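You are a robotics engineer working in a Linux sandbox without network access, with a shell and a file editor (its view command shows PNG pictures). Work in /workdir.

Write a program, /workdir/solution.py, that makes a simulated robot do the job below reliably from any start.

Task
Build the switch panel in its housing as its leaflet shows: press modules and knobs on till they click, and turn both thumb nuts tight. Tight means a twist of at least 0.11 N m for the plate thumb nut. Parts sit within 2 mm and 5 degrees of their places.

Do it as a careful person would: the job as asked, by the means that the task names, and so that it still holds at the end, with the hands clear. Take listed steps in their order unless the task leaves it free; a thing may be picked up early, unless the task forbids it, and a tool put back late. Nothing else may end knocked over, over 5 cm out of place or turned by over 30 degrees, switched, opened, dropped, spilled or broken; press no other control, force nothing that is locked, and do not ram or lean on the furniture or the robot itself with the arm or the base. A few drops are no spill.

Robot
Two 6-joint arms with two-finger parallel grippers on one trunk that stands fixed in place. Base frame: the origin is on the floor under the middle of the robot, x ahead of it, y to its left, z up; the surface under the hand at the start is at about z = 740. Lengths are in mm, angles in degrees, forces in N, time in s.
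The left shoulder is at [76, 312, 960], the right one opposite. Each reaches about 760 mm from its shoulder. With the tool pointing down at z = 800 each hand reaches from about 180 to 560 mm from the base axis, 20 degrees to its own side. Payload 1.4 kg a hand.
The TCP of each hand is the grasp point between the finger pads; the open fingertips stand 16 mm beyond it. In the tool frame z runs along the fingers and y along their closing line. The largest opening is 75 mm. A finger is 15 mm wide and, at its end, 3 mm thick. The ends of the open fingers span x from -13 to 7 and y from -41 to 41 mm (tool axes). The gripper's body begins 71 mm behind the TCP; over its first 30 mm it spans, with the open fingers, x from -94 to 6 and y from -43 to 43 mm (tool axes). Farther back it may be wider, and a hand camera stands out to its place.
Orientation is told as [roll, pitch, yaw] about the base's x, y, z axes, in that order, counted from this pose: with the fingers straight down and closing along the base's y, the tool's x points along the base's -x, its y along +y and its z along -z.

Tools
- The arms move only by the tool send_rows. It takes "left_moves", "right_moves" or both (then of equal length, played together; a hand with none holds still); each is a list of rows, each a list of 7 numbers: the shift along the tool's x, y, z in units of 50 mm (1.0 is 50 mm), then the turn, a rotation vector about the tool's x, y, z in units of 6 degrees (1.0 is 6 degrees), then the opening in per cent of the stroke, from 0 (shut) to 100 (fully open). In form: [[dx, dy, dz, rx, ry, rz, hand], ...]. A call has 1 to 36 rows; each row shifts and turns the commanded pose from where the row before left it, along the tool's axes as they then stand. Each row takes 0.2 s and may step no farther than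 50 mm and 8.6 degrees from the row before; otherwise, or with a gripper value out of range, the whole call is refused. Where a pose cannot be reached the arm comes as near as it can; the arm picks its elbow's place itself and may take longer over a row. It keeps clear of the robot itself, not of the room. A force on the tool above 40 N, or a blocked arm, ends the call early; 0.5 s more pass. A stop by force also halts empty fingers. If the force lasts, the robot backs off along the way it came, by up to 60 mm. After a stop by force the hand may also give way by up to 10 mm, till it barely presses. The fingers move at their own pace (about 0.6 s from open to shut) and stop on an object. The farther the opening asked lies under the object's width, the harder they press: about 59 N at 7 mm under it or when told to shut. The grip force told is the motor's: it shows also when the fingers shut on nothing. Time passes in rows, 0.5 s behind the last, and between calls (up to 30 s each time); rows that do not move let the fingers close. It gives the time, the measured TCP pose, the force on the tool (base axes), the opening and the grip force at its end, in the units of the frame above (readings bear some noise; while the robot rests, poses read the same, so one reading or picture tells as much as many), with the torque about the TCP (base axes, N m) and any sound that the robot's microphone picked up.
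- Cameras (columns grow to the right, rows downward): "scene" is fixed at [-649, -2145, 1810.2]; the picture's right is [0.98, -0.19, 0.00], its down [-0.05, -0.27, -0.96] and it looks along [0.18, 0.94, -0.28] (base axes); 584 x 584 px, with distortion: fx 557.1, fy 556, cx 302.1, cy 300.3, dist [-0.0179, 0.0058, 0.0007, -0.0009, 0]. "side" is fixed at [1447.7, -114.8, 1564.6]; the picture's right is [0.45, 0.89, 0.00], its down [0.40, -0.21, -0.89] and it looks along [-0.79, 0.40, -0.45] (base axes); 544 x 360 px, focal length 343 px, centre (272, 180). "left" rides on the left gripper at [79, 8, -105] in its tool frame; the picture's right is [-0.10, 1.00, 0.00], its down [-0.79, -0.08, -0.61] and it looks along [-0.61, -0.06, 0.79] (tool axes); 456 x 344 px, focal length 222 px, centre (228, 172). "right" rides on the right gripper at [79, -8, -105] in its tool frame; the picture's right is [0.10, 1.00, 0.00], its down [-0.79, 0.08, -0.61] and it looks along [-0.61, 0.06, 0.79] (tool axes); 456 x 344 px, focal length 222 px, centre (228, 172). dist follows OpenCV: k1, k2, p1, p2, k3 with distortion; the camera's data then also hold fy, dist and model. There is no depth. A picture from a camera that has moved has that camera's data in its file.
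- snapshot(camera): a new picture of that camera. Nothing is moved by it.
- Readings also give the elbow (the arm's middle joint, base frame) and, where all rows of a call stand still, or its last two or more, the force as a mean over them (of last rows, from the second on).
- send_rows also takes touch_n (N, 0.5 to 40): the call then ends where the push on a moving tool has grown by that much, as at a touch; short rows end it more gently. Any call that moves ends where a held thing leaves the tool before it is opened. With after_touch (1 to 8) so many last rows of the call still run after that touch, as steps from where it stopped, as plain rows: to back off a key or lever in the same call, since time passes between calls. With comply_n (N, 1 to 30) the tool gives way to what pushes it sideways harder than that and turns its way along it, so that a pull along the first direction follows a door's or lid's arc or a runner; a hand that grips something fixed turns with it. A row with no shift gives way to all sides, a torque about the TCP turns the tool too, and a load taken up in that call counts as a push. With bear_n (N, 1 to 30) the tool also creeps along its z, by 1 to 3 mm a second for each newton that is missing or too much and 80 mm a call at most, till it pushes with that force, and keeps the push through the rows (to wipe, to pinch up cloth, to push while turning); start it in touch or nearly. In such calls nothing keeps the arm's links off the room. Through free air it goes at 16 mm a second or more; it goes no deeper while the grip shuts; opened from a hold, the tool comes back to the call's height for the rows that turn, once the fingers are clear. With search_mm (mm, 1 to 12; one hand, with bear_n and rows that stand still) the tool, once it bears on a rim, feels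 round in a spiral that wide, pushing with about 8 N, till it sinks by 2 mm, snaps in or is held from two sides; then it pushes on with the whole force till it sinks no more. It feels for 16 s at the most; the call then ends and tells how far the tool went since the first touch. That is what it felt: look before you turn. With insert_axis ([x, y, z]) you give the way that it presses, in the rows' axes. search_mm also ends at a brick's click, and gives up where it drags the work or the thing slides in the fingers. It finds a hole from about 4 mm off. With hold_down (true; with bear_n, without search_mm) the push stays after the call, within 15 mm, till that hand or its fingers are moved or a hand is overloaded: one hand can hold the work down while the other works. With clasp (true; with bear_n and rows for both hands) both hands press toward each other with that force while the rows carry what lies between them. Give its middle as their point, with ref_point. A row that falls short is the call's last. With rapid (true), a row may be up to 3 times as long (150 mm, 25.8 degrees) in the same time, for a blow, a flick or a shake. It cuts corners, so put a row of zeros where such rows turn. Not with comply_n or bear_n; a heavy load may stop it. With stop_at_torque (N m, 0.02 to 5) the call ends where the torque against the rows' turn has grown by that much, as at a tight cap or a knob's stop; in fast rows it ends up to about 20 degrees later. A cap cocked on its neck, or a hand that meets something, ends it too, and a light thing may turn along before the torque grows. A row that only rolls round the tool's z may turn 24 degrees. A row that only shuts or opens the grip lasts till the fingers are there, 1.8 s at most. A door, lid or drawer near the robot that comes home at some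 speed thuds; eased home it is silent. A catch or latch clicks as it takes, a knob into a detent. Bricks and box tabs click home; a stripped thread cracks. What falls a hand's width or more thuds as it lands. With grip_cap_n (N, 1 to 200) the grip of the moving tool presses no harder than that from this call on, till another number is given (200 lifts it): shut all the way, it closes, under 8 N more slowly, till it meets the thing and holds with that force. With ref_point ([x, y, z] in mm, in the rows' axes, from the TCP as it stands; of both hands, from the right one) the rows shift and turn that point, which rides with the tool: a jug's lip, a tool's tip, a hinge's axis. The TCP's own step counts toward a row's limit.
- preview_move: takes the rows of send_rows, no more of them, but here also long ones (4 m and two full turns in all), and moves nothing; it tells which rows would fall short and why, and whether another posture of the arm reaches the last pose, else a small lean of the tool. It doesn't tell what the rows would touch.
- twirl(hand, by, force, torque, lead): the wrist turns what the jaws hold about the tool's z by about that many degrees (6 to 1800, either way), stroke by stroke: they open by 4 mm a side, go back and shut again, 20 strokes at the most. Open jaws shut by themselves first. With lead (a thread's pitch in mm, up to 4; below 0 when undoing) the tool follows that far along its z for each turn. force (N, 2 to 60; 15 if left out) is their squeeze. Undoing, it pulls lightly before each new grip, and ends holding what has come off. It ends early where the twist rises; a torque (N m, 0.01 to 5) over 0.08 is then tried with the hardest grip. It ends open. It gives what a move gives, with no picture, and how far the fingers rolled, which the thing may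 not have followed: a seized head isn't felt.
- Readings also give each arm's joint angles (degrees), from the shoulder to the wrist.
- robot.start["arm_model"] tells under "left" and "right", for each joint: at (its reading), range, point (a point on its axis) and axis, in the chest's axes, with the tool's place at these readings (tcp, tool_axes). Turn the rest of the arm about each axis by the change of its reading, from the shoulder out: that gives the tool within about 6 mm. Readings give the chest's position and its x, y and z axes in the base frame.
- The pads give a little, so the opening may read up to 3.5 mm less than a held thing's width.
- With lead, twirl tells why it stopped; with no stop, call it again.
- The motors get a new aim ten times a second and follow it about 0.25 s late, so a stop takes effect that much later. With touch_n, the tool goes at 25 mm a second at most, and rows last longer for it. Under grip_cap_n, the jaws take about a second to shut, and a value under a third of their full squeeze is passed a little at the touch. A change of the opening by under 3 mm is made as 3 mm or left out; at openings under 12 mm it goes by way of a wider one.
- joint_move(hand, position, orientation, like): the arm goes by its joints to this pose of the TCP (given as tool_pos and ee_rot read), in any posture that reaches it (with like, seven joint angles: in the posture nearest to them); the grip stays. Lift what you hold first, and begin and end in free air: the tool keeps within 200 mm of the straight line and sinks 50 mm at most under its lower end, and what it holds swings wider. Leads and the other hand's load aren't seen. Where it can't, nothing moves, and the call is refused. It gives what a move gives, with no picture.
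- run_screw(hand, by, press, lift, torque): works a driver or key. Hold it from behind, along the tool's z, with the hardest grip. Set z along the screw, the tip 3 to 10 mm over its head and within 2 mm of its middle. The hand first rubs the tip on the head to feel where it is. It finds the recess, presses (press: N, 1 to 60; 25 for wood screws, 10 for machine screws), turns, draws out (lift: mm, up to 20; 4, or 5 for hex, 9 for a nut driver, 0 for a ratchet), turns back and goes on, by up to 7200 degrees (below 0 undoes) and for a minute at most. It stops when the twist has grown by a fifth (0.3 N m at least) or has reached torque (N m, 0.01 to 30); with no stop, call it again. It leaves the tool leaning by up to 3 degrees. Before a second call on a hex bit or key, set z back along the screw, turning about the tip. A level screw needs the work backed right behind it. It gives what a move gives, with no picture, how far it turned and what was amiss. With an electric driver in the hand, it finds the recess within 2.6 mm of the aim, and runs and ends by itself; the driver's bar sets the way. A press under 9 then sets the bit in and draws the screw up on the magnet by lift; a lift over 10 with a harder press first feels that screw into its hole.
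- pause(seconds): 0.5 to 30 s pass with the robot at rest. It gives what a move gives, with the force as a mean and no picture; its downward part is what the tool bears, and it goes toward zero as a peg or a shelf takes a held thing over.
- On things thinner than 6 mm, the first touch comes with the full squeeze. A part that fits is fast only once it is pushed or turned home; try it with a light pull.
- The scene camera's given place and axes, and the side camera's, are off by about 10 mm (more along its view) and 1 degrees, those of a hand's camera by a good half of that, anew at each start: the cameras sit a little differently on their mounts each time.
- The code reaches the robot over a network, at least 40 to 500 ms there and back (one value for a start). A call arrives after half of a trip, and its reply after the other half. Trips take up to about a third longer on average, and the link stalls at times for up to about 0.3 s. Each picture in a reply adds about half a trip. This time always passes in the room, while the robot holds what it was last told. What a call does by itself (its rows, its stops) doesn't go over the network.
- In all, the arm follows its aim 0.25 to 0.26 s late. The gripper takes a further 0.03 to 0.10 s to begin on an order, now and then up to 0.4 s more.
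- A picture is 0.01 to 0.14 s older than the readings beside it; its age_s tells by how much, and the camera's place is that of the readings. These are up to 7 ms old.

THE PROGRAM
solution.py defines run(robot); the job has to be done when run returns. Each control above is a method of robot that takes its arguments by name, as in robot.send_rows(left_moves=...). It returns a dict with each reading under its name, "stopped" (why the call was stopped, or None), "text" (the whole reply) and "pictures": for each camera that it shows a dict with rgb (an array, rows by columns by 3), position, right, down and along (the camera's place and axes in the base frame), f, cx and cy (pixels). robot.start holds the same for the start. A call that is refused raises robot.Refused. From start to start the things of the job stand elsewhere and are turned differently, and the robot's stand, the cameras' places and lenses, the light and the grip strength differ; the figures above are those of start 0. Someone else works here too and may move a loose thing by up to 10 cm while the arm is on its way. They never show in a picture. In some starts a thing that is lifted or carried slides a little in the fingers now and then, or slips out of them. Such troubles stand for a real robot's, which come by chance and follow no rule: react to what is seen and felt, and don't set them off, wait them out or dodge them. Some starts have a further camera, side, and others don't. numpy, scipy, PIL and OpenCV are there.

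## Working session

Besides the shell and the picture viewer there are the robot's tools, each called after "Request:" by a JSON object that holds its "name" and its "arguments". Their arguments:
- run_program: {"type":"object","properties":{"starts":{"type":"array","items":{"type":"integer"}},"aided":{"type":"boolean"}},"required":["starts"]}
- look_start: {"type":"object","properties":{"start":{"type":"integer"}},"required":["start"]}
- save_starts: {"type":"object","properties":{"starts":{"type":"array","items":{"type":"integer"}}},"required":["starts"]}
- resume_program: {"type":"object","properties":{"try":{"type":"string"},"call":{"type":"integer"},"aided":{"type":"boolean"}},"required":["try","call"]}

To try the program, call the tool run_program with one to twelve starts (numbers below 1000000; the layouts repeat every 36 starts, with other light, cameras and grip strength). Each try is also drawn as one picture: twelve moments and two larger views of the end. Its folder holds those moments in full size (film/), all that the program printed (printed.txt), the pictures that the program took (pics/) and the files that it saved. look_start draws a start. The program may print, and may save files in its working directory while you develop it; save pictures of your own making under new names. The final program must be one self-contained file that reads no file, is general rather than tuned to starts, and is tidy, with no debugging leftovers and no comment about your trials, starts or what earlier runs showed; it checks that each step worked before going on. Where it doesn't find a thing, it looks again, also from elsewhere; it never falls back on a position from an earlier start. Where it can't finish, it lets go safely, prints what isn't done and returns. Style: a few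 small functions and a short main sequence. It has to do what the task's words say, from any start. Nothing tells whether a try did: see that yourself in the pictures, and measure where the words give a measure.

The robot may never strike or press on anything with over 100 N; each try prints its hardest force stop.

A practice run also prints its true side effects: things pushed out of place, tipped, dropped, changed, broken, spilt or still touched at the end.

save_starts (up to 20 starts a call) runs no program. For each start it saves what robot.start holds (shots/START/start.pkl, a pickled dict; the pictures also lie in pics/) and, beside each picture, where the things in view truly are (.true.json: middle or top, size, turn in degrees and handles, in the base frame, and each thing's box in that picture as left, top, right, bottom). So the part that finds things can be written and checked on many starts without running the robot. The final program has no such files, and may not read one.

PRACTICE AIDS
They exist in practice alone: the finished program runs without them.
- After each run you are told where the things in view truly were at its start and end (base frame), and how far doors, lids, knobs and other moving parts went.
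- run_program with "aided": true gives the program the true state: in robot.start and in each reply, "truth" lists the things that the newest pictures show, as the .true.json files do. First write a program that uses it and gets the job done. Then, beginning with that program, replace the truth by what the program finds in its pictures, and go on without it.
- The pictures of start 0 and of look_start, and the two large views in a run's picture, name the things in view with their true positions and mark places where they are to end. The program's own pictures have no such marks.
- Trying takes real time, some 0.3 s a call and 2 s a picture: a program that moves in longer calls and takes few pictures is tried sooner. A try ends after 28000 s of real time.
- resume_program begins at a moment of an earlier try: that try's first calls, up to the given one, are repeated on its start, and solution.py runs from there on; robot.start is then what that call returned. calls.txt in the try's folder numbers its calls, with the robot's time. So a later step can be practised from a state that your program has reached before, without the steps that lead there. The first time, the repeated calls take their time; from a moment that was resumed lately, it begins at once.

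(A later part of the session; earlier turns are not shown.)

View /workdir/v/a.png

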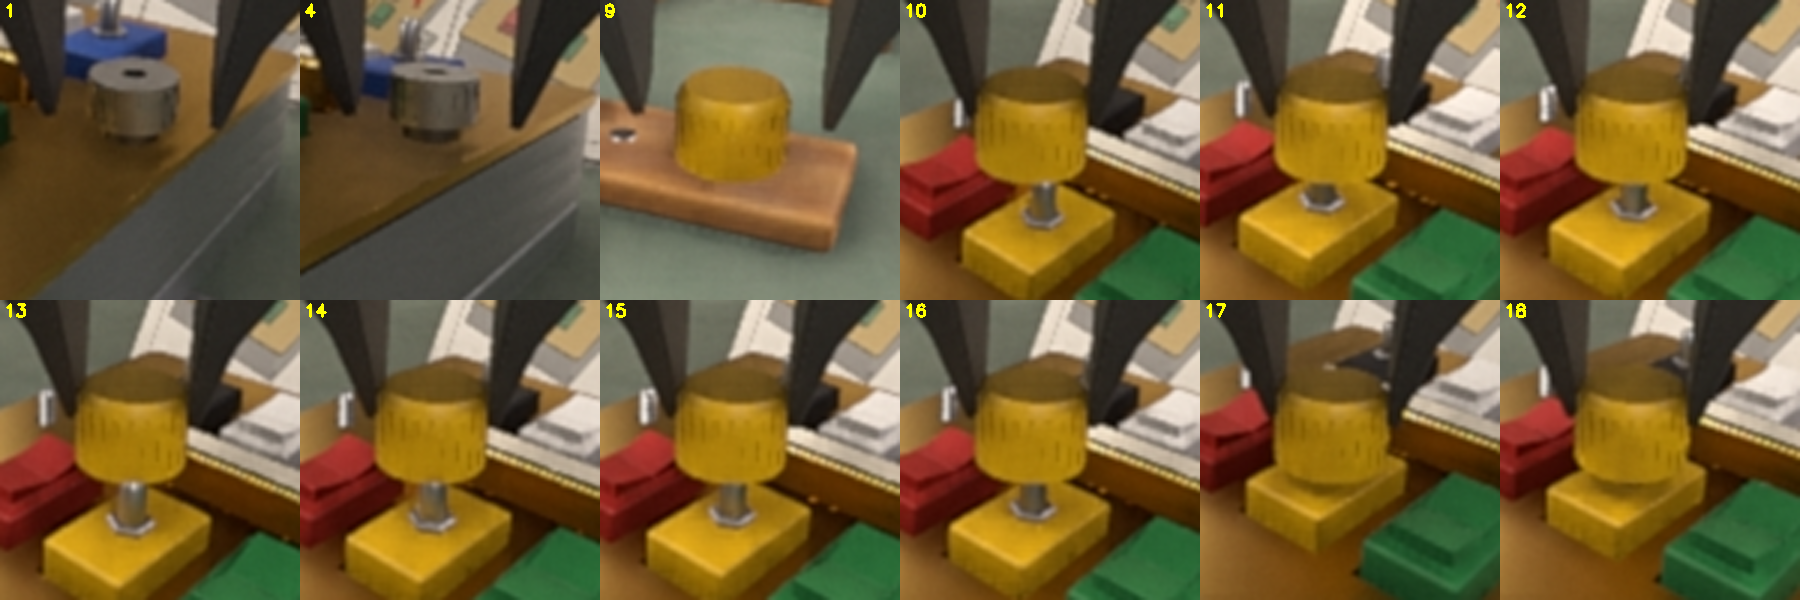

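```bash
cd /workdir && ls && wc -l src/*.py && cat src/a_geom.py src/b_edges.py src/c_view.py
```

```text
dev
pics
runs
shots
solution.py
src
start0
tools_view.py
v
   75 src/a_geom.py
   69 src/b_edges.py
  122 src/c_view.py
  195 src/d_arm.py
   63 src/e_find.py
  131 src/f_parts.py
   54 src/g_setup.py
  208 src/h_handle.py
  917 total
"""Builds the switch panel: modules, cover plate, thumb nuts and knobs.

Lengths are in mm, angles in degrees, poses are 4 x 4 matrices in the base frame.
"""
import re

import cv2
import numpy as np
from numpy.linalg import inv, norm
from scipy.optimize import least_squares
from scipy.spatial.transform import Rotation

BENCH = 740.0
DOWN = np.diag([-1.0, 1.0, -1.0])


class Failed(Exception):
    """A step that could not be finished."""


# ---------------------------------------------------------------- geometry

def rot(vector):
    return Rotation.from_rotvec(np.radians(vector)).as_matrix()


def rotvec(R):
    return np.degrees(Rotation.from_matrix(R).as_rotvec())


def pose(p=(0, 0, 0), R=np.eye(3)):
    T = np.eye(4)
    T[:3, :3], T[:3, 3] = R, p
    return T


def upright(p, yaw=0.0):
    return pose(p, rot([0, 0, yaw]))


def hand_at(p, yaw=0.0, lean=0.0):
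    """Tool pose whose fingers point down and forward by lean, closing level."""
    return pose(p, rot([0, 0, yaw]) @ rot([0, -lean, 0]) @ DOWN)


def moved(T, shift=(0, 0, 0), turn=(0, 0, 0)):
    """T shifted and turned on the spot, along and about the base axes."""
    return pose(T[:3, 3] + shift, rot(turn) @ T[:3, :3])


def gap(A, B):
    """The shift and turn that take B to A."""
    return np.r_[A[:3, 3] - B[:3, 3], rotvec(A[:3, :3] @ B[:3, :3].T)]


def apply(T, X):
    return np.asarray(X) @ T[:3, :3].T + T[:3, 3]


def yaw_of(T):
    return np.degrees(np.arctan2(-T[0, 1], T[1, 1]))


def tilt_of(T):
    return np.degrees(np.arccos(np.clip(T[2, 2], -1, 1)))


def grid(*axes):
    return np.stack(np.meshgrid(*axes, indexing="ij"), -1).reshape(-1, len(axes))


def span(reach, step):
    return np.arange(-(reach // step), reach // step + 1) * step


# ---------------------------------------------------------------- edge models
# An edge model has one row a sample: point, tangent, and which side is brighter (0: either).

def line(a, b, side=0, n=5, margin=0.15):
    a, b = np.array(a, float), np.array(b, float)
    t = np.linspace(margin, 1 - margin, n)[:, None]
    return np.c_[a + (b - a) * t, np.tile((b - a) / norm(b - a), (n, 1)), np.full(n, side)]


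def rectangle(x, y, length, width, z, side=0, n=5):
    c = [(x + i * length / 2, y + j * width / 2, z) for i, j in ((1, 1), (-1, 1), (-1, -1), (1, -1))]
    return np.vstack([line(c[i - 1], c[i], side, n) for i in range(4)])


def circle(x, y, radius, z, side=0, n=16):
    a = np.arange(n) * 2 * np.pi / n
    return np.c_[x + radius * np.cos(a), y + radius * np.sin(a), np.full(n, z),
                 -np.sin(a), np.cos(a), 0 * a, np.full(n, side)]


def in_sight(eye, X, boxes):
    """Which points no box (x, y, length, width, bottom, top) hides from the eye."""
    seen, ray = np.ones(len(X), bool), eye - X + 1e-9
    for x, y, length, width, z0, z1 in boxes:
        a = (np.array([x - length / 2, y - width / 2, z0]) + 0.05 - X) / ray
        b = (np.array([x + length / 2, y + width / 2, z1]) - 0.05 - X) / ray
        seen &= np.maximum(np.minimum(a, b).max(1), 0) >= np.maximum(a, b).min(1)
    return seen


def box_edges(box):
    x, y, length, width, z0, z1 = box
    posts = [line((x + i * length / 2, y + j * width / 2, z0), (x + i * length / 2, y + j * width / 2, z1), 0, 4, 0.25)
             for i in (-1, 1) for j in (-1, 1)]
    return np.vstack([rectangle(x, y, length, width, z, 0, 6) for z in (z0, z1)] + posts)


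def drum_edges(eye, radius, z0, z1, fillet=0.0, n=32):
    """Outline of an upright drum on the z axis: far top rim, near foot and the two flanks."""
    top, foot = circle(0, 0, radius - fillet, z1 - fillet, 0, n), circle(0, 0, radius, z0, 0, n)
    out = foot[:, :3] * [1, 1, 0] / radius
    facing = out @ eye - radius
    up = np.arctan2(-facing, eye[2] - z1)[:, None]
    top[:, :3] += fillet * (out * np.cos(up) + np.sin(up) * [0, 0, 1])
    edges = [top[facing < -0.1 * norm(eye[:2])], foot[facing > 0.15 * norm(eye[:2])]]
    for s in (-1, 1):
        a = np.arctan2(eye[1], eye[0]) + s * np.arccos(min(radius / norm(eye[:2]), 1))
        x, y = radius * np.cos(a), radius * np.sin(a)
        edges.append(line((x, y, z0), (x, y, z1 - fillet), 0, 8, 0.1))
    return np.vstack(edges)


FINGER = np.array([(5.42, 2.62, 15.39), (5.33, 7.53, -11.91), (5.44, 23.76, -51.05), (4.76, -0.04, 15.12),
                   (-5.68, -0.05, 15.02), (-18.71, 0.05, 1.11), (-47.85, 2.05, -31.16)])


def finger_corners(width, side):
    return (FINGER + [0, width / 2, 0]) * [1, side, 1]


def finger_edges(width):
    out = []
    for s in (1, -1):
        c = finger_corners(width, s)
        out += [line(c[i], c[j], -s, n) for i, j, n in ((0, 1, 6), (1, 2, 10), (4, 3, 4), (5, 4, 6), (6, 5, 6))]
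        out.append(line(c[3], c[0], -s, 3, 0.4))
    return np.vstack(out)


# ---------------------------------------------------------------- pictures

class View:
    """One picture of a hand camera, with the true pose of that camera."""

    def __init__(self, picture, cam, mount=None, width=None):
        self.rgb = np.float32(picture["rgb"])
        self.f, self.centre = picture["f"], np.array([picture["cx"], picture["cy"]])
        self.size = np.array(self.rgb.shape[1::-1])
        self.cam = cam
        self.hidden = np.zeros(self.rgb.shape[:2], np.uint8)
        if mount is not None:
            self.hide_gripper(cam @ inv(mount), width)
        self.log, self.light = np.log(self.rgb + 25) * 60, (self.rgb / 255) ** 2.2

    def hide(self, corners, margin=2):
        hull = cv2.convexHull(np.int32(np.clip(self.project(corners), -3000, 3000) + 0.5))
        cv2.fillConvexPoly(self.hidden, hull, 1)
        cv2.polylines(self.hidden, [hull], True, 1, 2 * margin)

    def hide_part(self, T, part):
        for x, y, length, width, z0, z1 in part.solids:
            self.hide(apply(T, grid([x - length / 2, x + length / 2], [y - width / 2, y + width / 2], [z0, z1])))

    def hide_gripper(self, tool, width):
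        for s in (1, -1):
            c = finger_corners(width, s)
            self.hide(apply(tool, c[[0, 1, 3, 4, 5]]))
            self.hide(apply(tool, np.vstack([c[[1, 2, 5, 6]], c[[2, 2, 6]] + [(0, 9 * s, -18), (-40, 9 * s, -18), (-20, 0, -30)]])))
        self.hide(apply(tool, grid([5, -95], [-46, 46], [-62, -90])))

    def project(self, X):
        Y = (X - self.cam[:3, 3]) @ self.cam[:3, :3]
        return Y[..., :2] / np.maximum(Y[..., 2:], 1) * self.f + self.centre

    def on_level(self, uv, z):
        """Where the rays through these pixels meet the level z."""
        uv = np.asarray(uv, float)
        ray = np.concatenate([(uv - self.centre) / self.f, np.ones_like(uv[..., :1])], -1) @ self.cam[:3, :3].T
        return self.cam[:3, 3] + ray * (z - self.cam[2, 3]) / np.minimum(ray[..., 2:], -1e-3)

    def pixels(self, uv):
        i = np.int32(np.clip(uv + 0.5, 0, self.size - 1))
        return i[..., 1], i[..., 0]

    def shows(self, uv):
        return (uv > 2).all(-1) & (uv < self.size - 3).all(-1) & (self.hidden[self.pixels(uv)] == 0)

    def outline(self, T, edges):
        """Pixels, tangents and normals of an edge model at the pose T."""
        uv = self.project(apply(T, edges[:, :3]))
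        t = self.project(apply(T, edges[:, :3] + 0.1 * edges[:, 3:6])) - uv
        t /= norm(t, axis=1)[:, None] + 1e-12
        return uv, t, np.c_[-t[:, 1], t[:, 0]]

    def edges_of(self, T, model):
        return model(apply(inv(T), self.cam[:3, 3]))

    def sweep(self, T, model, shifts, yaws=(0,), blur=1.3, keep=1):
        """The shifts and yaws of T that lay the model on the strongest edges, best first."""
        smooth = cv2.GaussianBlur(self.log, (0, 0), blur)
        gx, gy = (cv2.Sobel(smooth, cv2.CV_32F, *d, scale=blur / 8) for d in ((1, 0), (0, 1)))
        found = []
        for yaw in yaws:
            A = moved(T, turn=(0, 0, yaw))
            edges = self.edges_of(A, model)[::2]
            n = self.outline(A, edges)[2]
            scores = []
            for part in np.array_split(shifts, len(shifts) // 4000 + 1):
                uv = self.project(apply(A, edges[:, :3]) + part[:, None])
                i = self.pixels(uv)
                g = gx[i] * n[:, :1] + gy[i] * n[:, 1:]
                g = np.where(edges[:, 6], g.mean(-1) * edges[:, 6], norm(g, axis=-1) / 1.7)
                scores.append((np.tanh(g / 7) * self.shows(uv)).mean(1))
            scores = np.concatenate(scores)
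            for _ in range(keep):
                k = scores.argmax()
                found.append((scores[k], moved(A, shifts[k])))
                scores[norm(shifts - shifts[k], axis=1) < 8] = -1
        return [A for _, A in sorted(found, key=lambda f: -f[0])[:keep]]

    def match(self, T, edges, reach):
        """For each sample, the picture's edge within reach across it, and whether there is one."""
        uv, t, n = self.outline(T, edges)
        s = span(reach + 1, 0.5)
        profile = 0
        for along in (-1, 0, 1):
            at = np.float32((uv + along * t)[:, None] + s[:, None] * n[:, None])
            profile = profile + cv2.remap(self.light, at, None, cv2.INTER_CUBIC, borderMode=cv2.BORDER_REPLICATE) / 3
        g, s = (profile[:, 2:] - profile[:, :-2]) / (profile.mean(1, keepdims=True) + 0.02), s[1:-1]
        g = np.where(edges[:, 6:], g.mean(2) * edges[:, 6:], norm(g, axis=2) / 1.7)
        a, b, c = g[:, :-2], g[:, 1:-1], g[:, 2:]
        peak = (b >= a) & (b >= c) & (b > 0.05)
        k = np.arange(len(g)), np.argmax(peak * b * np.exp(-0.5 * (s[1:-1] / reach) ** 2), 1)
        offset = s[1:-1][k[1]] + 0.25 * (a[k] - c[k]) / np.minimum(a[k] - 2 * b[k] + c[k], -1e-6)
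        shown = self.shows(uv)
        return n, np.where(peak[k] & shown, offset, np.nan), shown

    def fit(self, T, model, spread, reaches=(4, 3, 2, 2, 1.5), prior=None):
        """Refines T on the picture's edges, held to the prior by spread (mm, degrees).

        Returns the pose, the share of shown samples that lie on an edge, and their number.
        """
        prior, weight = T if prior is None else prior, 1 / np.square(spread)
        for reach in reaches:
            edges = self.edges_of(T, model)
            n, offset, shown = self.match(T, edges, reach)
            ok = ~np.isnan(offset)
            X, offset = edges[ok, :3], offset[ok]
            uv = self.project(apply(T, X))
            J = np.array([((self.project(apply(moved(T, d[:3], d[3:]), X)) - uv) * n[ok]).sum(1)
                          for d in np.eye(6) * 0.01]).T / 0.01
            step = np.zeros(6)
            for _ in range(8):
                w = 1 / (1 + ((offset - J @ step) / (reach / 4)) ** 2) / 0.6 ** 2
                step = np.linalg.solve(J.T @ (J * w[:, None]) + np.diag(weight),
                                       J.T @ (w * offset) + weight * gap(prior, T))
            T = moved(T, step[:3], step[3:])
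        hits = int((np.abs(offset - J @ step) < 0.7).sum())
        return T, hits / max(shown.sum(), 1), hits
```

```bash
cd /workdir && cat src/d_arm.py src/e_find.py
```

```text
# ---------------------------------------------------------------- arms

class Arm:
    """One arm, steered in joint space so that friction and softness can be allowed for."""

    JOINTS = [0, 1, 3, 4, 5, 6]
    STIFFNESS = np.array([80, 80, 80, 10, 10, 10]) * 1000 * np.pi / 180    # N mm a degree
    PLAY = np.array([0.17, 0, 0, 0, 0.1, 0.08])
    SCATTER = np.array([0.12, 0.2, 0.45, 0.22, 0.14, 0.08])

    def __init__(self, robot, side):
        start = robot.start
        model, chest = start["arm_model"][side], pose(start["chest position"], np.transpose(start["chest axes"]))
        self.robot, self.side = robot, side
        self.zero, self.limits = np.array(model["at"])[self.JOINTS], np.array(model["range"])[self.JOINTS]
        self.points = apply(chest, model["point"])[self.JOINTS]
        self.axes = (model["axis"] @ chest[:3, :3].T)[self.JOINTS]
        self.axes /= norm(self.axes, axis=1)[:, None]
        self.home = chest @ pose(model["tcp"], Rotation.from_matrix(np.transpose(model["tool_axes"])).as_matrix())
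        self.offset, self.link = np.zeros(6), self.zero.copy()
        self.band, self.centre = np.array([0.33, 1.3, 0.6, 0.7, 0.65, 0.6]), np.zeros(6)
        self.heading, self.grip, self.heard = np.zeros(6), 100.0, set()
        self.housing = self.held = None
        self.read(start)
        self.aim, self.command = self.q.copy(), self.read_pose
        self.told_mount = self.mount = inv(self.read_pose) @ self.camera_pose(start["pictures"][side])

    @staticmethod
    def camera_pose(picture):
        return pose(picture["position"], np.transpose([picture["right"], picture["down"], picture["along"]]))

    def chain(self, q, at=(0, 0, 0)):
        """Tool pose at the joint angles q, and the Jacobian of its point `at` (per degree)."""
        M, axes, points = np.eye(4), [], []
        for axis, point, R in zip(self.axes, self.points, rot(self.axes * (q - self.zero)[:, None])):
            axes.append(M[:3, :3] @ axis)
            points.append(apply(M, point))
            M = M @ pose(point - R @ point, R)
        T = M @ self.home
        return T, np.vstack([np.radians(np.cross(axes, apply(T, at) - points)).T, np.transpose(axes)])

    def solve(self, T, q):
        """Joint angles near q for the tool pose T, and how far they fall short of it."""
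        weight = np.array([1, 1, 1, 3, 3, 3])
        for _ in range(40):
            F, J = self.chain(q)
            e, J = gap(T, F) * weight, J * weight[:, None]
            if norm(e) < 0.02:
                break
            step = np.linalg.solve(J.T @ J + 0.01 * np.eye(6), J.T @ e)
            q = np.clip(q + step * min(1, 15 / np.abs(step).max()), *self.limits.T)
        return q, norm(e)

    def reaches(self, T, elbow=28):
        q, short = self.solve(T, self.zero)
        q = q - self.offset
        return short < 0.1 and q[2] > elbow and (np.abs(q[:, None] - self.limits) > 5).all()

    def read(self, reply):
        def get(name):
            return np.array(reply[f"{self.side}_{name}"], float)
        R = Rotation.from_euler("xyz", get("ee_rot"), degrees=True).as_matrix() @ DOWN
        self.read_pose = pose(get("tool_pos"), R)
        self.width, self.force, self.moment = float(get("grip_width")), get("wrist_force"), get("moment")
        self.reply = reply
        self.heard.update(re.findall(r"\w+", " ".join(re.findall(r"heard: (.*)", reply["text"]))))
        self.place(self.read_pose, get("joint angles")[self.JOINTS])

    def place(self, read_pose, near):
        self.q = self.solve(read_pose, near)[0]
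        self.link = np.clip(self.link, self.q - self.PLAY, self.q + self.PLAY)

    @property
    def angles(self):
        return self.link + self.offset

    @property
    def pose(self):
        return self.chain(self.angles)[0]

    def look(self):
        picture = self.robot.snapshot(camera=self.side)["pictures"][self.side]
        self.place(self.camera_pose(picture) @ inv(self.told_mount), self.q)
        return View(picture, self.pose @ self.mount, self.mount, self.width)

    def send(self, aims, rest=2, **options):
        """Plays a list of joint aims as rows."""
        rows = []
        for aim in aims:
            jump = gap(self.chain(aim)[0], self.command)
            n = int(max(norm(jump[:3]) / 46, norm(jump[3:]) / 8)) + 1
            for k in range(1, n + 1):
                T = self.chain(self.aim + (aim - self.aim) * k / n)[0]
                D = inv(self.command) @ T
                rows.append([*map(float, np.r_[D[:3, 3] / 50, rotvec(D[:3, :3]) / 6]), self.grip])
                self.command = T
            self.aim = aim
        rows += [[0.0] * 6 + [self.grip]] * rest
        for k in range(0, len(rows), 36):
            self.read(self.robot.send_rows(**{f"{self.side}_moves": rows[k:k + 36]}, **options))
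            if self.reply["stopped"]:
                self.aim, self.command = self.q.copy(), self.read_pose
                return False
        return True

    def aim_for(self, angles, heading):
        """The aim that brings the joints to these true angles when they come this way."""
        return angles - self.offset + (self.centre + heading * self.band) * self.burden(angles) + heading * self.PLAY

    def burden(self, angles):
        """The factor on each joint's friction: the shoulder's grows with the reach."""
        reach = norm(self.chain(angles)[0][:2, 3] - self.points[0, :2])
        return np.array([1, (reach + 130) / 630, 1, 1, 1, 1])

    def learn(self, stuck=0):
        """Updates the friction band of the joints that were just driven."""
        miss = (self.aim - self.q) / self.burden(self.q) - self.centre - self.heading * (self.band - 0.25 * stuck)
        miss = np.clip(miss, -0.8, 0.8) * (np.abs(self.heading) > 0.9)
        self.centre += 0.22 * miss
        self.band = np.clip(self.band + 0.18 * miss * self.heading, 0.1, 2.5)

    def move(self, *goals, step=35, turn=6, rest=4, push=None):
        """Moves the tool along straight lines through the goals; in touch, with a push (N) downward."""
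        aims, A, q = [], self.pose, self.angles
        for B in goals:
            d = gap(B, A)
            n = int(max(norm(d[:3]) / step, norm(d[3:]) / turn)) + 1
            for k in range(1, n + 1):
                new = self.solve(moved(A, d[:3] * k / n, d[3:] * k / n), q)[0]
                new[2] = max(new[2], 12 + self.offset[2])
                self.heading = np.clip(self.heading + (new - q) / 0.15, -1, 1)
                aims.append(self.aim_for(new, self.heading) + self.load(new, (0, 0, -(push or 0))))
                q = new
            A = B
        done = self.send(aims, rest)
        if done and push is None and rest > 1:
            self.learn()
        return done

    def jaws(self, width, **options):
        """Sets the opening (mm) and waits for the fingers."""
        self.grip = float(np.clip(width / 0.75, 0, 100))
        self.send([], 5, **options)

    def load(self, angles, force, at=(0, 0, 0), torque=(0, 0, 0)):
        """How far the aims must lie beyond the joints to exert this force (N) and torque (N mm)."""
        J = self.chain(angles, at)[1]
        return (np.degrees(J[:3]).T @ force + J[3:].T @ torque) / self.STIFFNESS

    def error(self, goal, at, landing):
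        """How far the tool's point `at` is from the goal, and its Jacobian.

        For a landing, the errors are those left once the shoulder alone has made up the height.
        """
        T, J = self.chain(self.angles, at)
        shear = np.eye(6)
        if landing:
            shear[[0, 1, 3, 4, 5], 2] = -J[[0, 1, 3, 4, 5], 1] / J[2, 1]
        return shear @ gap(goal @ pose(at), T @ pose(at)), shear @ J

    def nudge(self, e, J):
        """One correction of the error, by the few joints that promise to leave the least of it."""
        options = []
        for used in grid(*[(False, True)] * 6)[1:]:
            step = np.zeros(6)
            step[used] = np.linalg.lstsq(J[:, used], e, rcond=None)[0]
            left = e - J @ step
            cost = left @ left + 0.4 * np.sum((J * self.SCATTER * used) ** 2)
            options.append((cost + 100 * (np.abs(left).max() > 0.85), step))
        step = min(options, key=lambda o: o[0])[1]
        self.heading = np.where(step != 0, np.sign(step), 0.5 * np.sign(self.heading))
        before = self.q
        self.send([self.aim_for(self.angles + step, self.heading)], 3)
        self.learn(np.abs(self.q - before) < 0.25 * np.abs(step))

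    def settle(self, goal, tolerance=(1, 1, 2, 1.5, 2, 1.5), at=(0, 0, 0), height=0, tries=12):
        """Corrects until the tool's point `at` is at the goal, or that high over a landing on it."""
        for n in range(tries + 1):
            e, J = self.error(goal, at, height > 0)
            e[2] += height
            if (np.abs(e) < tolerance).all():
                return n
            if n < tries:
                self.nudge(e / tolerance, J / np.c_[list(tolerance)])
        return 99

    def land(self, goal, at, depth):
        """Lowers the tool's point by the shoulder alone, aiming this deep. Returns the aim."""
        e, J = self.error(goal, at, True)
        q, self.heading = self.angles, np.array([0.0, 1, 0, 0, 0, 0])
        q[1] += (e[2] - depth) / J[2, 1]
        self.send([self.aim_for(q, self.heading)], 2)
        return self.aim


# ---------------------------------------------------------------- finding things

def colour_mask(view, colour):
    """Pixels of that colour, judged against the bench so that light and colour cast drop out."""
    rgb = cv2.GaussianBlur(view.rgb, (0, 0), 0.7) + 4
    r, g, b = np.moveaxis(rgb, 2, 0)
    plain = (view.hidden == 0) & (g > r) & (g > 0.93 * b) & (g < 1.4 * r) & (g > 45)
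    bench = np.median(rgb[plain], 0) if plain.sum() > 500 else np.array([100, 115, 105])
    r, g, b = np.moveaxis(rgb / bench * [0.88, 1, 0.91], 2, 0)
    top, low = np.maximum(np.maximum(r, g), b), np.minimum(np.minimum(r, g), b)
    mask = {"red": (r > 1.9 * g) & (r > 1.9 * b),
            "yellow": (g > 1.9 * b) & (r > g) & (r < 1.5 * g),
            "green": (g > 1.5 * r) & (g > 1.25 * b),
            "blue": (b > 1.6 * r) & (b > 1.3 * g),
            "brass": (g > 1.3 * b) & (r > 1.05 * g),
            "steel": (top < 1.25 * low) & (r > 0.96 * g) & (top > 0.45),
            "white": (low > 1.05) & (top < 1.2 * low) & (r > 0.95 * g),
            "black": (top < 0.45) & (top < 1.35 * low)}[colour]
    return mask & (view.hidden == 0)


def within(places, near):
    return (norm(places[:, :2], axis=1) < 950) & (True if near is None else norm(places[:, :2] - near[:2], axis=1) < 130)


def blobs(view, mask, z, smallest, largest, near):
    """Places on the level z of the patches of the mask whose size (mm2) is in the range."""
    mask = cv2.morphologyEx(np.uint8(mask), cv2.MORPH_OPEN, np.ones((3, 3)))
    _, _, stats, centres = cv2.connectedComponentsWithStats(mask)
    places = view.on_level(centres[1:], z)
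    areas = stats[1:, 4] * ((places - view.cam[:3, 3]) @ view.cam[:3, 2] / view.f) ** 2
    return places[(areas > smallest) & (areas < largest) & within(places, near)]


def dark_spots(view, z, radius, near):
    """Places on the level z that look like a dark hole of this radius, darker than all round it."""
    grey = cv2.GaussianBlur(view.log.mean(2), (0, 0), 0.8)
    rows, columns = np.nonzero((grey == cv2.erode(grey, np.ones((5, 5)))) & (view.hidden == 0))
    places = view.on_level(np.c_[columns, rows], z)
    ring = grey[view.pixels(view.project(places[:, None] + circle(0, 0, 2.3 * radius, 0, n=12)[:, :3]))]
    depth = np.percentile(ring, 15, axis=1) - grey[rows, columns]
    return places[(depth > 15) & within(places, near) & (norm(places - view.cam[:3, 3], axis=1) < 350)]


def fill(view, mask, T, points):
    """Share of the shown points of a thing that lie in the mask."""
    uv = view.project(apply(T, points))
    shown = view.shows(uv)
    return mask[view.pixels(uv)][shown].mean() if shown.mean() > 0.3 else 0


def pin_down(view, guess, model, reach, yaws, spread, judge=lambda T: 1):
    """Searches round the guess, coarse then fine. Returns the best score (0 to 1) and pose."""
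    pixel = norm(guess[:3, 3] - view.cam[:3, 3]) / view.f
    step, best = max(2 * pixel, 1.5), (0, guess)
    shifts = grid(*[span(r, step) for r in reach])
    for T in view.sweep(guess, model, shifts, yaws, 1.6, 4):
        T = view.sweep(T, model, grid(*[span(min(r, 1.5 * step), step / 2) for r in reach]), blur=1)[0]
        T, share, hits = view.fit(T, model, spread, (3, 2, 2, 1.5), pose(guess[:3, 3], T[:3, :3]))
        best = max(best, (share * judge(T) * (hits > 20), T), key=lambda b: b[0])
    return best
```

```bash
cd /workdir && cat src/f_parts.py src/g_setup.py
```

```text
# ---------------------------------------------------------------- the parts
# The housing's origin is the middle of its top face; each part's is the middle of its underside.

HOUSING_TOP = BENCH + 43
SLOTS = {"blue": (34, -31), "white": (34, 0), "black": (34, 31),
         "green": (-34, -31), "yellow": (-34, 0), "red": (-34, 31)}
DIMMERS = ("yellow", "blue", "black")
STUDS = ((0, 60), (0, -60))


class Part:
    """A loose part; called with the eye's place, it gives its edge model.

    seat: where it belongs in the housing; rim: how far over that it first meets its counterpart;
    size: its width between the fingers; tips: where on it they end (x, z); solids: boxes that
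    stand for it; place: where it was last seen, from the housing.
    """

    place, fitted, is_round = None, False, False

    def __call__(self, eye):
        edges = self.edges(eye)
        return edges if self.is_round else edges[in_sight(eye, edges[:, :3], self.solids)]

    def grasp(self, lean):
        """The tool's pose on the part."""
        tips = finger_corners(0, 1)[0] * [1, 0, 1]
        return hand_at(np.r_[self.tips[0], 0, self.tips[1]] - apply(hand_at((0, 0, 0), 0, lean), tips), 0, lean)


class Module(Part):
    size, room, rim, tips, sure = 20.1, 25, 24.8, (-1, 27.4), 0.5
    BOXES = [(0, 0, 41.2, 22.7, 0, 24.8), (0, 0, 48, 27, 24.8, 25.8), (0, 0, 31.5, 21.2, 25.8, 36)]
    EDGES = np.vstack([box_edges(box) for box in BOXES])

    def __init__(self, colour):
        self.name, self.colour, self.seat = f"{colour} module", colour, (*SLOTS[colour], -24.8)
        self.solids = self.BOXES + [(0, 0, 8, 8, 36, 49) if colour in DIMMERS else (0, 0, 24, 14, 36, 40.5)]

    def edges(self, eye):
        return self.EDGES

    def spot(self, view, near=None):
        mask, core = colour_mask(view, self.colour), grid(span(18, 6), span(9, 6), np.arange(4, 25, 5))
        return [pin_down(view, pose([*p[:2], BENCH]), self, (22, 14, 5), span(90, 10),
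                         (30, 30, 3, 0.5, 0.5, 15), lambda T: fill(view, mask, T, core))
                for p in blobs(view, mask, BENCH + 20, 250, 4500, near)]


class Plate(Part):
    name, seat = "cover plate", (0, 0, 1)
    size, room, rim, tips, sure = 69, 6, 13.5, (-2, 5.5), 0.65
    EDGES = np.vstack([rectangle(0, 0, 150, 150, z, 0, 10) for z in (0, 3)]
                      + [rectangle(x, y, 33.5, 22.4, 3, 0, 4) for x, y in SLOTS.values()]
                      + [circle(x, y, 2.8, 3, 0, 8) for x, y in STUDS])
    solids = ([(x, 0, a, 150, 0, 3) for x, a in ((-62.9, 24.2), (0, 34.5), (62.9, 24.2))] + [(0, 0, 12, 70, 3, 16)]
              + [(0, y, 150, b, 0, 3) for y, b in ((-58.6, 32.8), (-15.5, 8.6), (15.5, 8.6), (58.6, 32.8))])

    def edges(self, eye):
        return self.EDGES

    def spot(self, view, near=None):
        mask, face = colour_mask(view, "brass"), grid([-60, -10, 60], span(60, 30), [3])
        return [pin_down(view, pose([*p[:2], BENCH + 12]), self, (50, 40, 4), span(40, 5),
                         (60, 60, 5, 1, 1, 10), lambda T: fill(view, mask, T, face))
                for p in blobs(view, mask, BENCH + 15, 2500, 40000, near)]


class Knob(Part):
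    size, room, rim, tips, sure, is_round = 23.2, 14, 11, (-2, 7.5), 0.72, True
    solids = [(0, 0, 24, 24, 0, 17)]

    def __init__(self, colour):
        self.name, self.colour, self.seat = f"{colour} knob", colour, (*SLOTS[colour], 13.2)

    def edges(self, eye):
        return drum_edges(eye, 12.2, 0, 17.5, 4.5)

    def spot(self, view, near=None):
        mask, core = colour_mask(view, self.colour), grid(span(7, 7), span(7, 7), [2, 8, 14])
        return [pin_down(view, pose([*p[:2], BENCH + 8]), self, (14, 10, 9), (0,),
                         (20, 20, 4, 0.3, 0.3, 0.1), lambda T: fill(view, mask, T, core))
                for p in blobs(view, mask, BENCH + 17, 250, 1100, near)]


class Nut(Part):
    name = "thumb nut"
    size, room, rim, tips, sure, is_round = 17.4, 14, 10.4, (-2, 6.5), 0.68, True
    solids = [(0, 0, 19, 19, 4.7, 14), (0, 0, 11, 11, 0, 4.7)]

    def __init__(self, stud):
        self.seat = (*stud, 4)

    def edges(self, eye):
        return np.vstack([drum_edges(eye, 9.6, 4.7, 14, 0.5), circle(0, 0, 2.6, 14, 1, 10)])

    def spot(self, view, near=None):
        mask, face = colour_mask(view, "steel"), circle(0, 0, 6.2, 14, n=12)[:, :3]
        found = [pose(p - [0, 0, 14]) for p in dark_spots(view, BENCH + 22, 2.6, near)]
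        return [pin_down(view, T, self, (10, 6, 9), (0,), (20, 20, 4, 0.3, 0.3, 0.1),
                         lambda T: fill(view, mask, T, face))
                for T in found if fill(view, mask, T, face) > 0.8]


class Panel:
    """The housing with what has been fitted so far; called with the eye's place, its edge model."""

    OUTLINE = np.vstack([line((-56, s * 73.2, 0), (56, s * 73.2, 0), 0, 14, 0) for s in (1, -1)]
                        + [line((s * 73.1, -68, 2.2), (s * 73.1, 68, 2.2), 0, 16, 0) for s in (1, -1)]
                        + [line((s * 62, t * 73.1, 2.2), (s * 71, t * 73.1, 2.2), 0, 4, 0) for s, t in grid([1, -1], [1, -1])])

    def __init__(self):
        self.modules, self.plate = [Module(colour) for colour in SLOTS], Plate()
        self.nuts, self.knobs = [Nut(stud) for stud in STUDS], [Knob(colour) for colour in DIMMERS]
        self.parts = self.modules + [self.plate] + self.nuts + self.knobs

    def __call__(self, eye):
        edges = [Plate.EDGES + np.r_[Plate.seat, 0, 0, 0, 0] if self.plate.fitted else self.OUTLINE]
        for module in self.modules:
            x, y, _ = module.seat
            if module.fitted:
                edges += [rectangle(x, y, 49, 27.2, 1.5, 0, 4), rectangle(x, y, 32.1, 20.3, 12.5, 0, 3)]
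            else:
                edges.append(rectangle(x, y, 42.7, 23.7, 0, 1))
        solids = [(0, 0, 146, 146, -43, 0)] + [(x, y, 5, 5, 0, 15) for x, y in STUDS]
        solids += [box + np.r_[part.seat[:2], 0, 0, part.seat[2], part.seat[2]]
                   for part in self.parts if part.fitted for box in part.solids]
        edges = np.vstack(edges)
        return edges[in_sight(eye, edges[:, :3], solids)]


# ---------------------------------------------------------------- calibration

def find_mount(arm):
    """Where the camera really sits, from the open fingers in its picture."""
    view = View(arm.robot.snapshot(camera=arm.side)["pictures"][arm.side], np.eye(4))

    def model(eye):
        return finger_edges(arm.width)
    told = inv(arm.told_mount)
    T = view.sweep(told, model, grid(span(16, 1), span(16, 1), span(24, 1.5)), blur=2)[0]
    T, share, _ = view.fit(T, model, (10, 10, 10, 0.4, 0.4, 0.4), (3, 2, 2, 1.5), told)
    arm.mount = inv(T)
    return share > 0.7


def fit_offsets(arm, sightings, housing):
    """Joint offsets, and the housing's pose, that agree with all sightings of the housing."""
    def errors(x):
        H = upright([x[6], x[7], HOUSING_TOP], x[8])
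        gaps = [gap(arm.chain(q + x[:6])[0] @ seen, H) * [1, 1, 1, 3, 3, 3] for q, seen in sightings]
        return np.r_[np.concatenate(gaps), x[:6] / [0.3, 1, 1, 3, 1, 3]]
    x = least_squares(errors, np.r_[arm.offset, housing[:2, 3], yaw_of(housing)], loss="soft_l1").x
    arm.offset = x[:6]
    return upright([x[6], x[7], HOUSING_TOP], x[8])


def calibrate(arm, panel):
    """Finds the housing and, from several sides of it, how far the readings are off."""
    s, sightings, housing = (1 if arm.side == "left" else -1), [], None

    def sight(guess, reach, yaws):
        view = arm.look()
        score, T = pin_down(view, guess, panel, reach, yaws, (60, 60, 30, 6, 6, 6))
        if score > 0.8:
            sightings.append((arm.link.copy(), inv(arm.pose) @ T))
            return fit_offsets(arm, sightings, T)
        return housing

    for x, y, yaw in ((440, 110, -25), (400, 20, -10), (470, 200, -20), (460, 0, -40)):
        if housing is None:
            arm.move(hand_at((x, s * y, 920), s * yaw, 18), rest=4)
            housing = sight(pose(arm.pose[:3, 3] * [1, 1, 0] + [*rot([0, 0, s * yaw])[:2, 0] * 150, HOUSING_TOP]),
                            (110, 110, 15), span(8, 4))
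    if housing is None:
        raise Failed("the housing was not found")
    for x, y, z, yaw, lean in ((-70, 50, 100, -55, 25), (-70, 10, 90, -15, 28), (-60, 40, 80, 5, 38), (-30, 20, 70, -20, 42)):
        goal = hand_at(apply(housing, (x, s * y, z)), s * yaw, lean)
        while not arm.reaches(goal):
            goal = moved(goal, (-10, s * 5, 0))
        arm.move(goal, rest=4)
        housing = sight(housing, (10, 10, 6), (0,))
    arm.housing = housing
```

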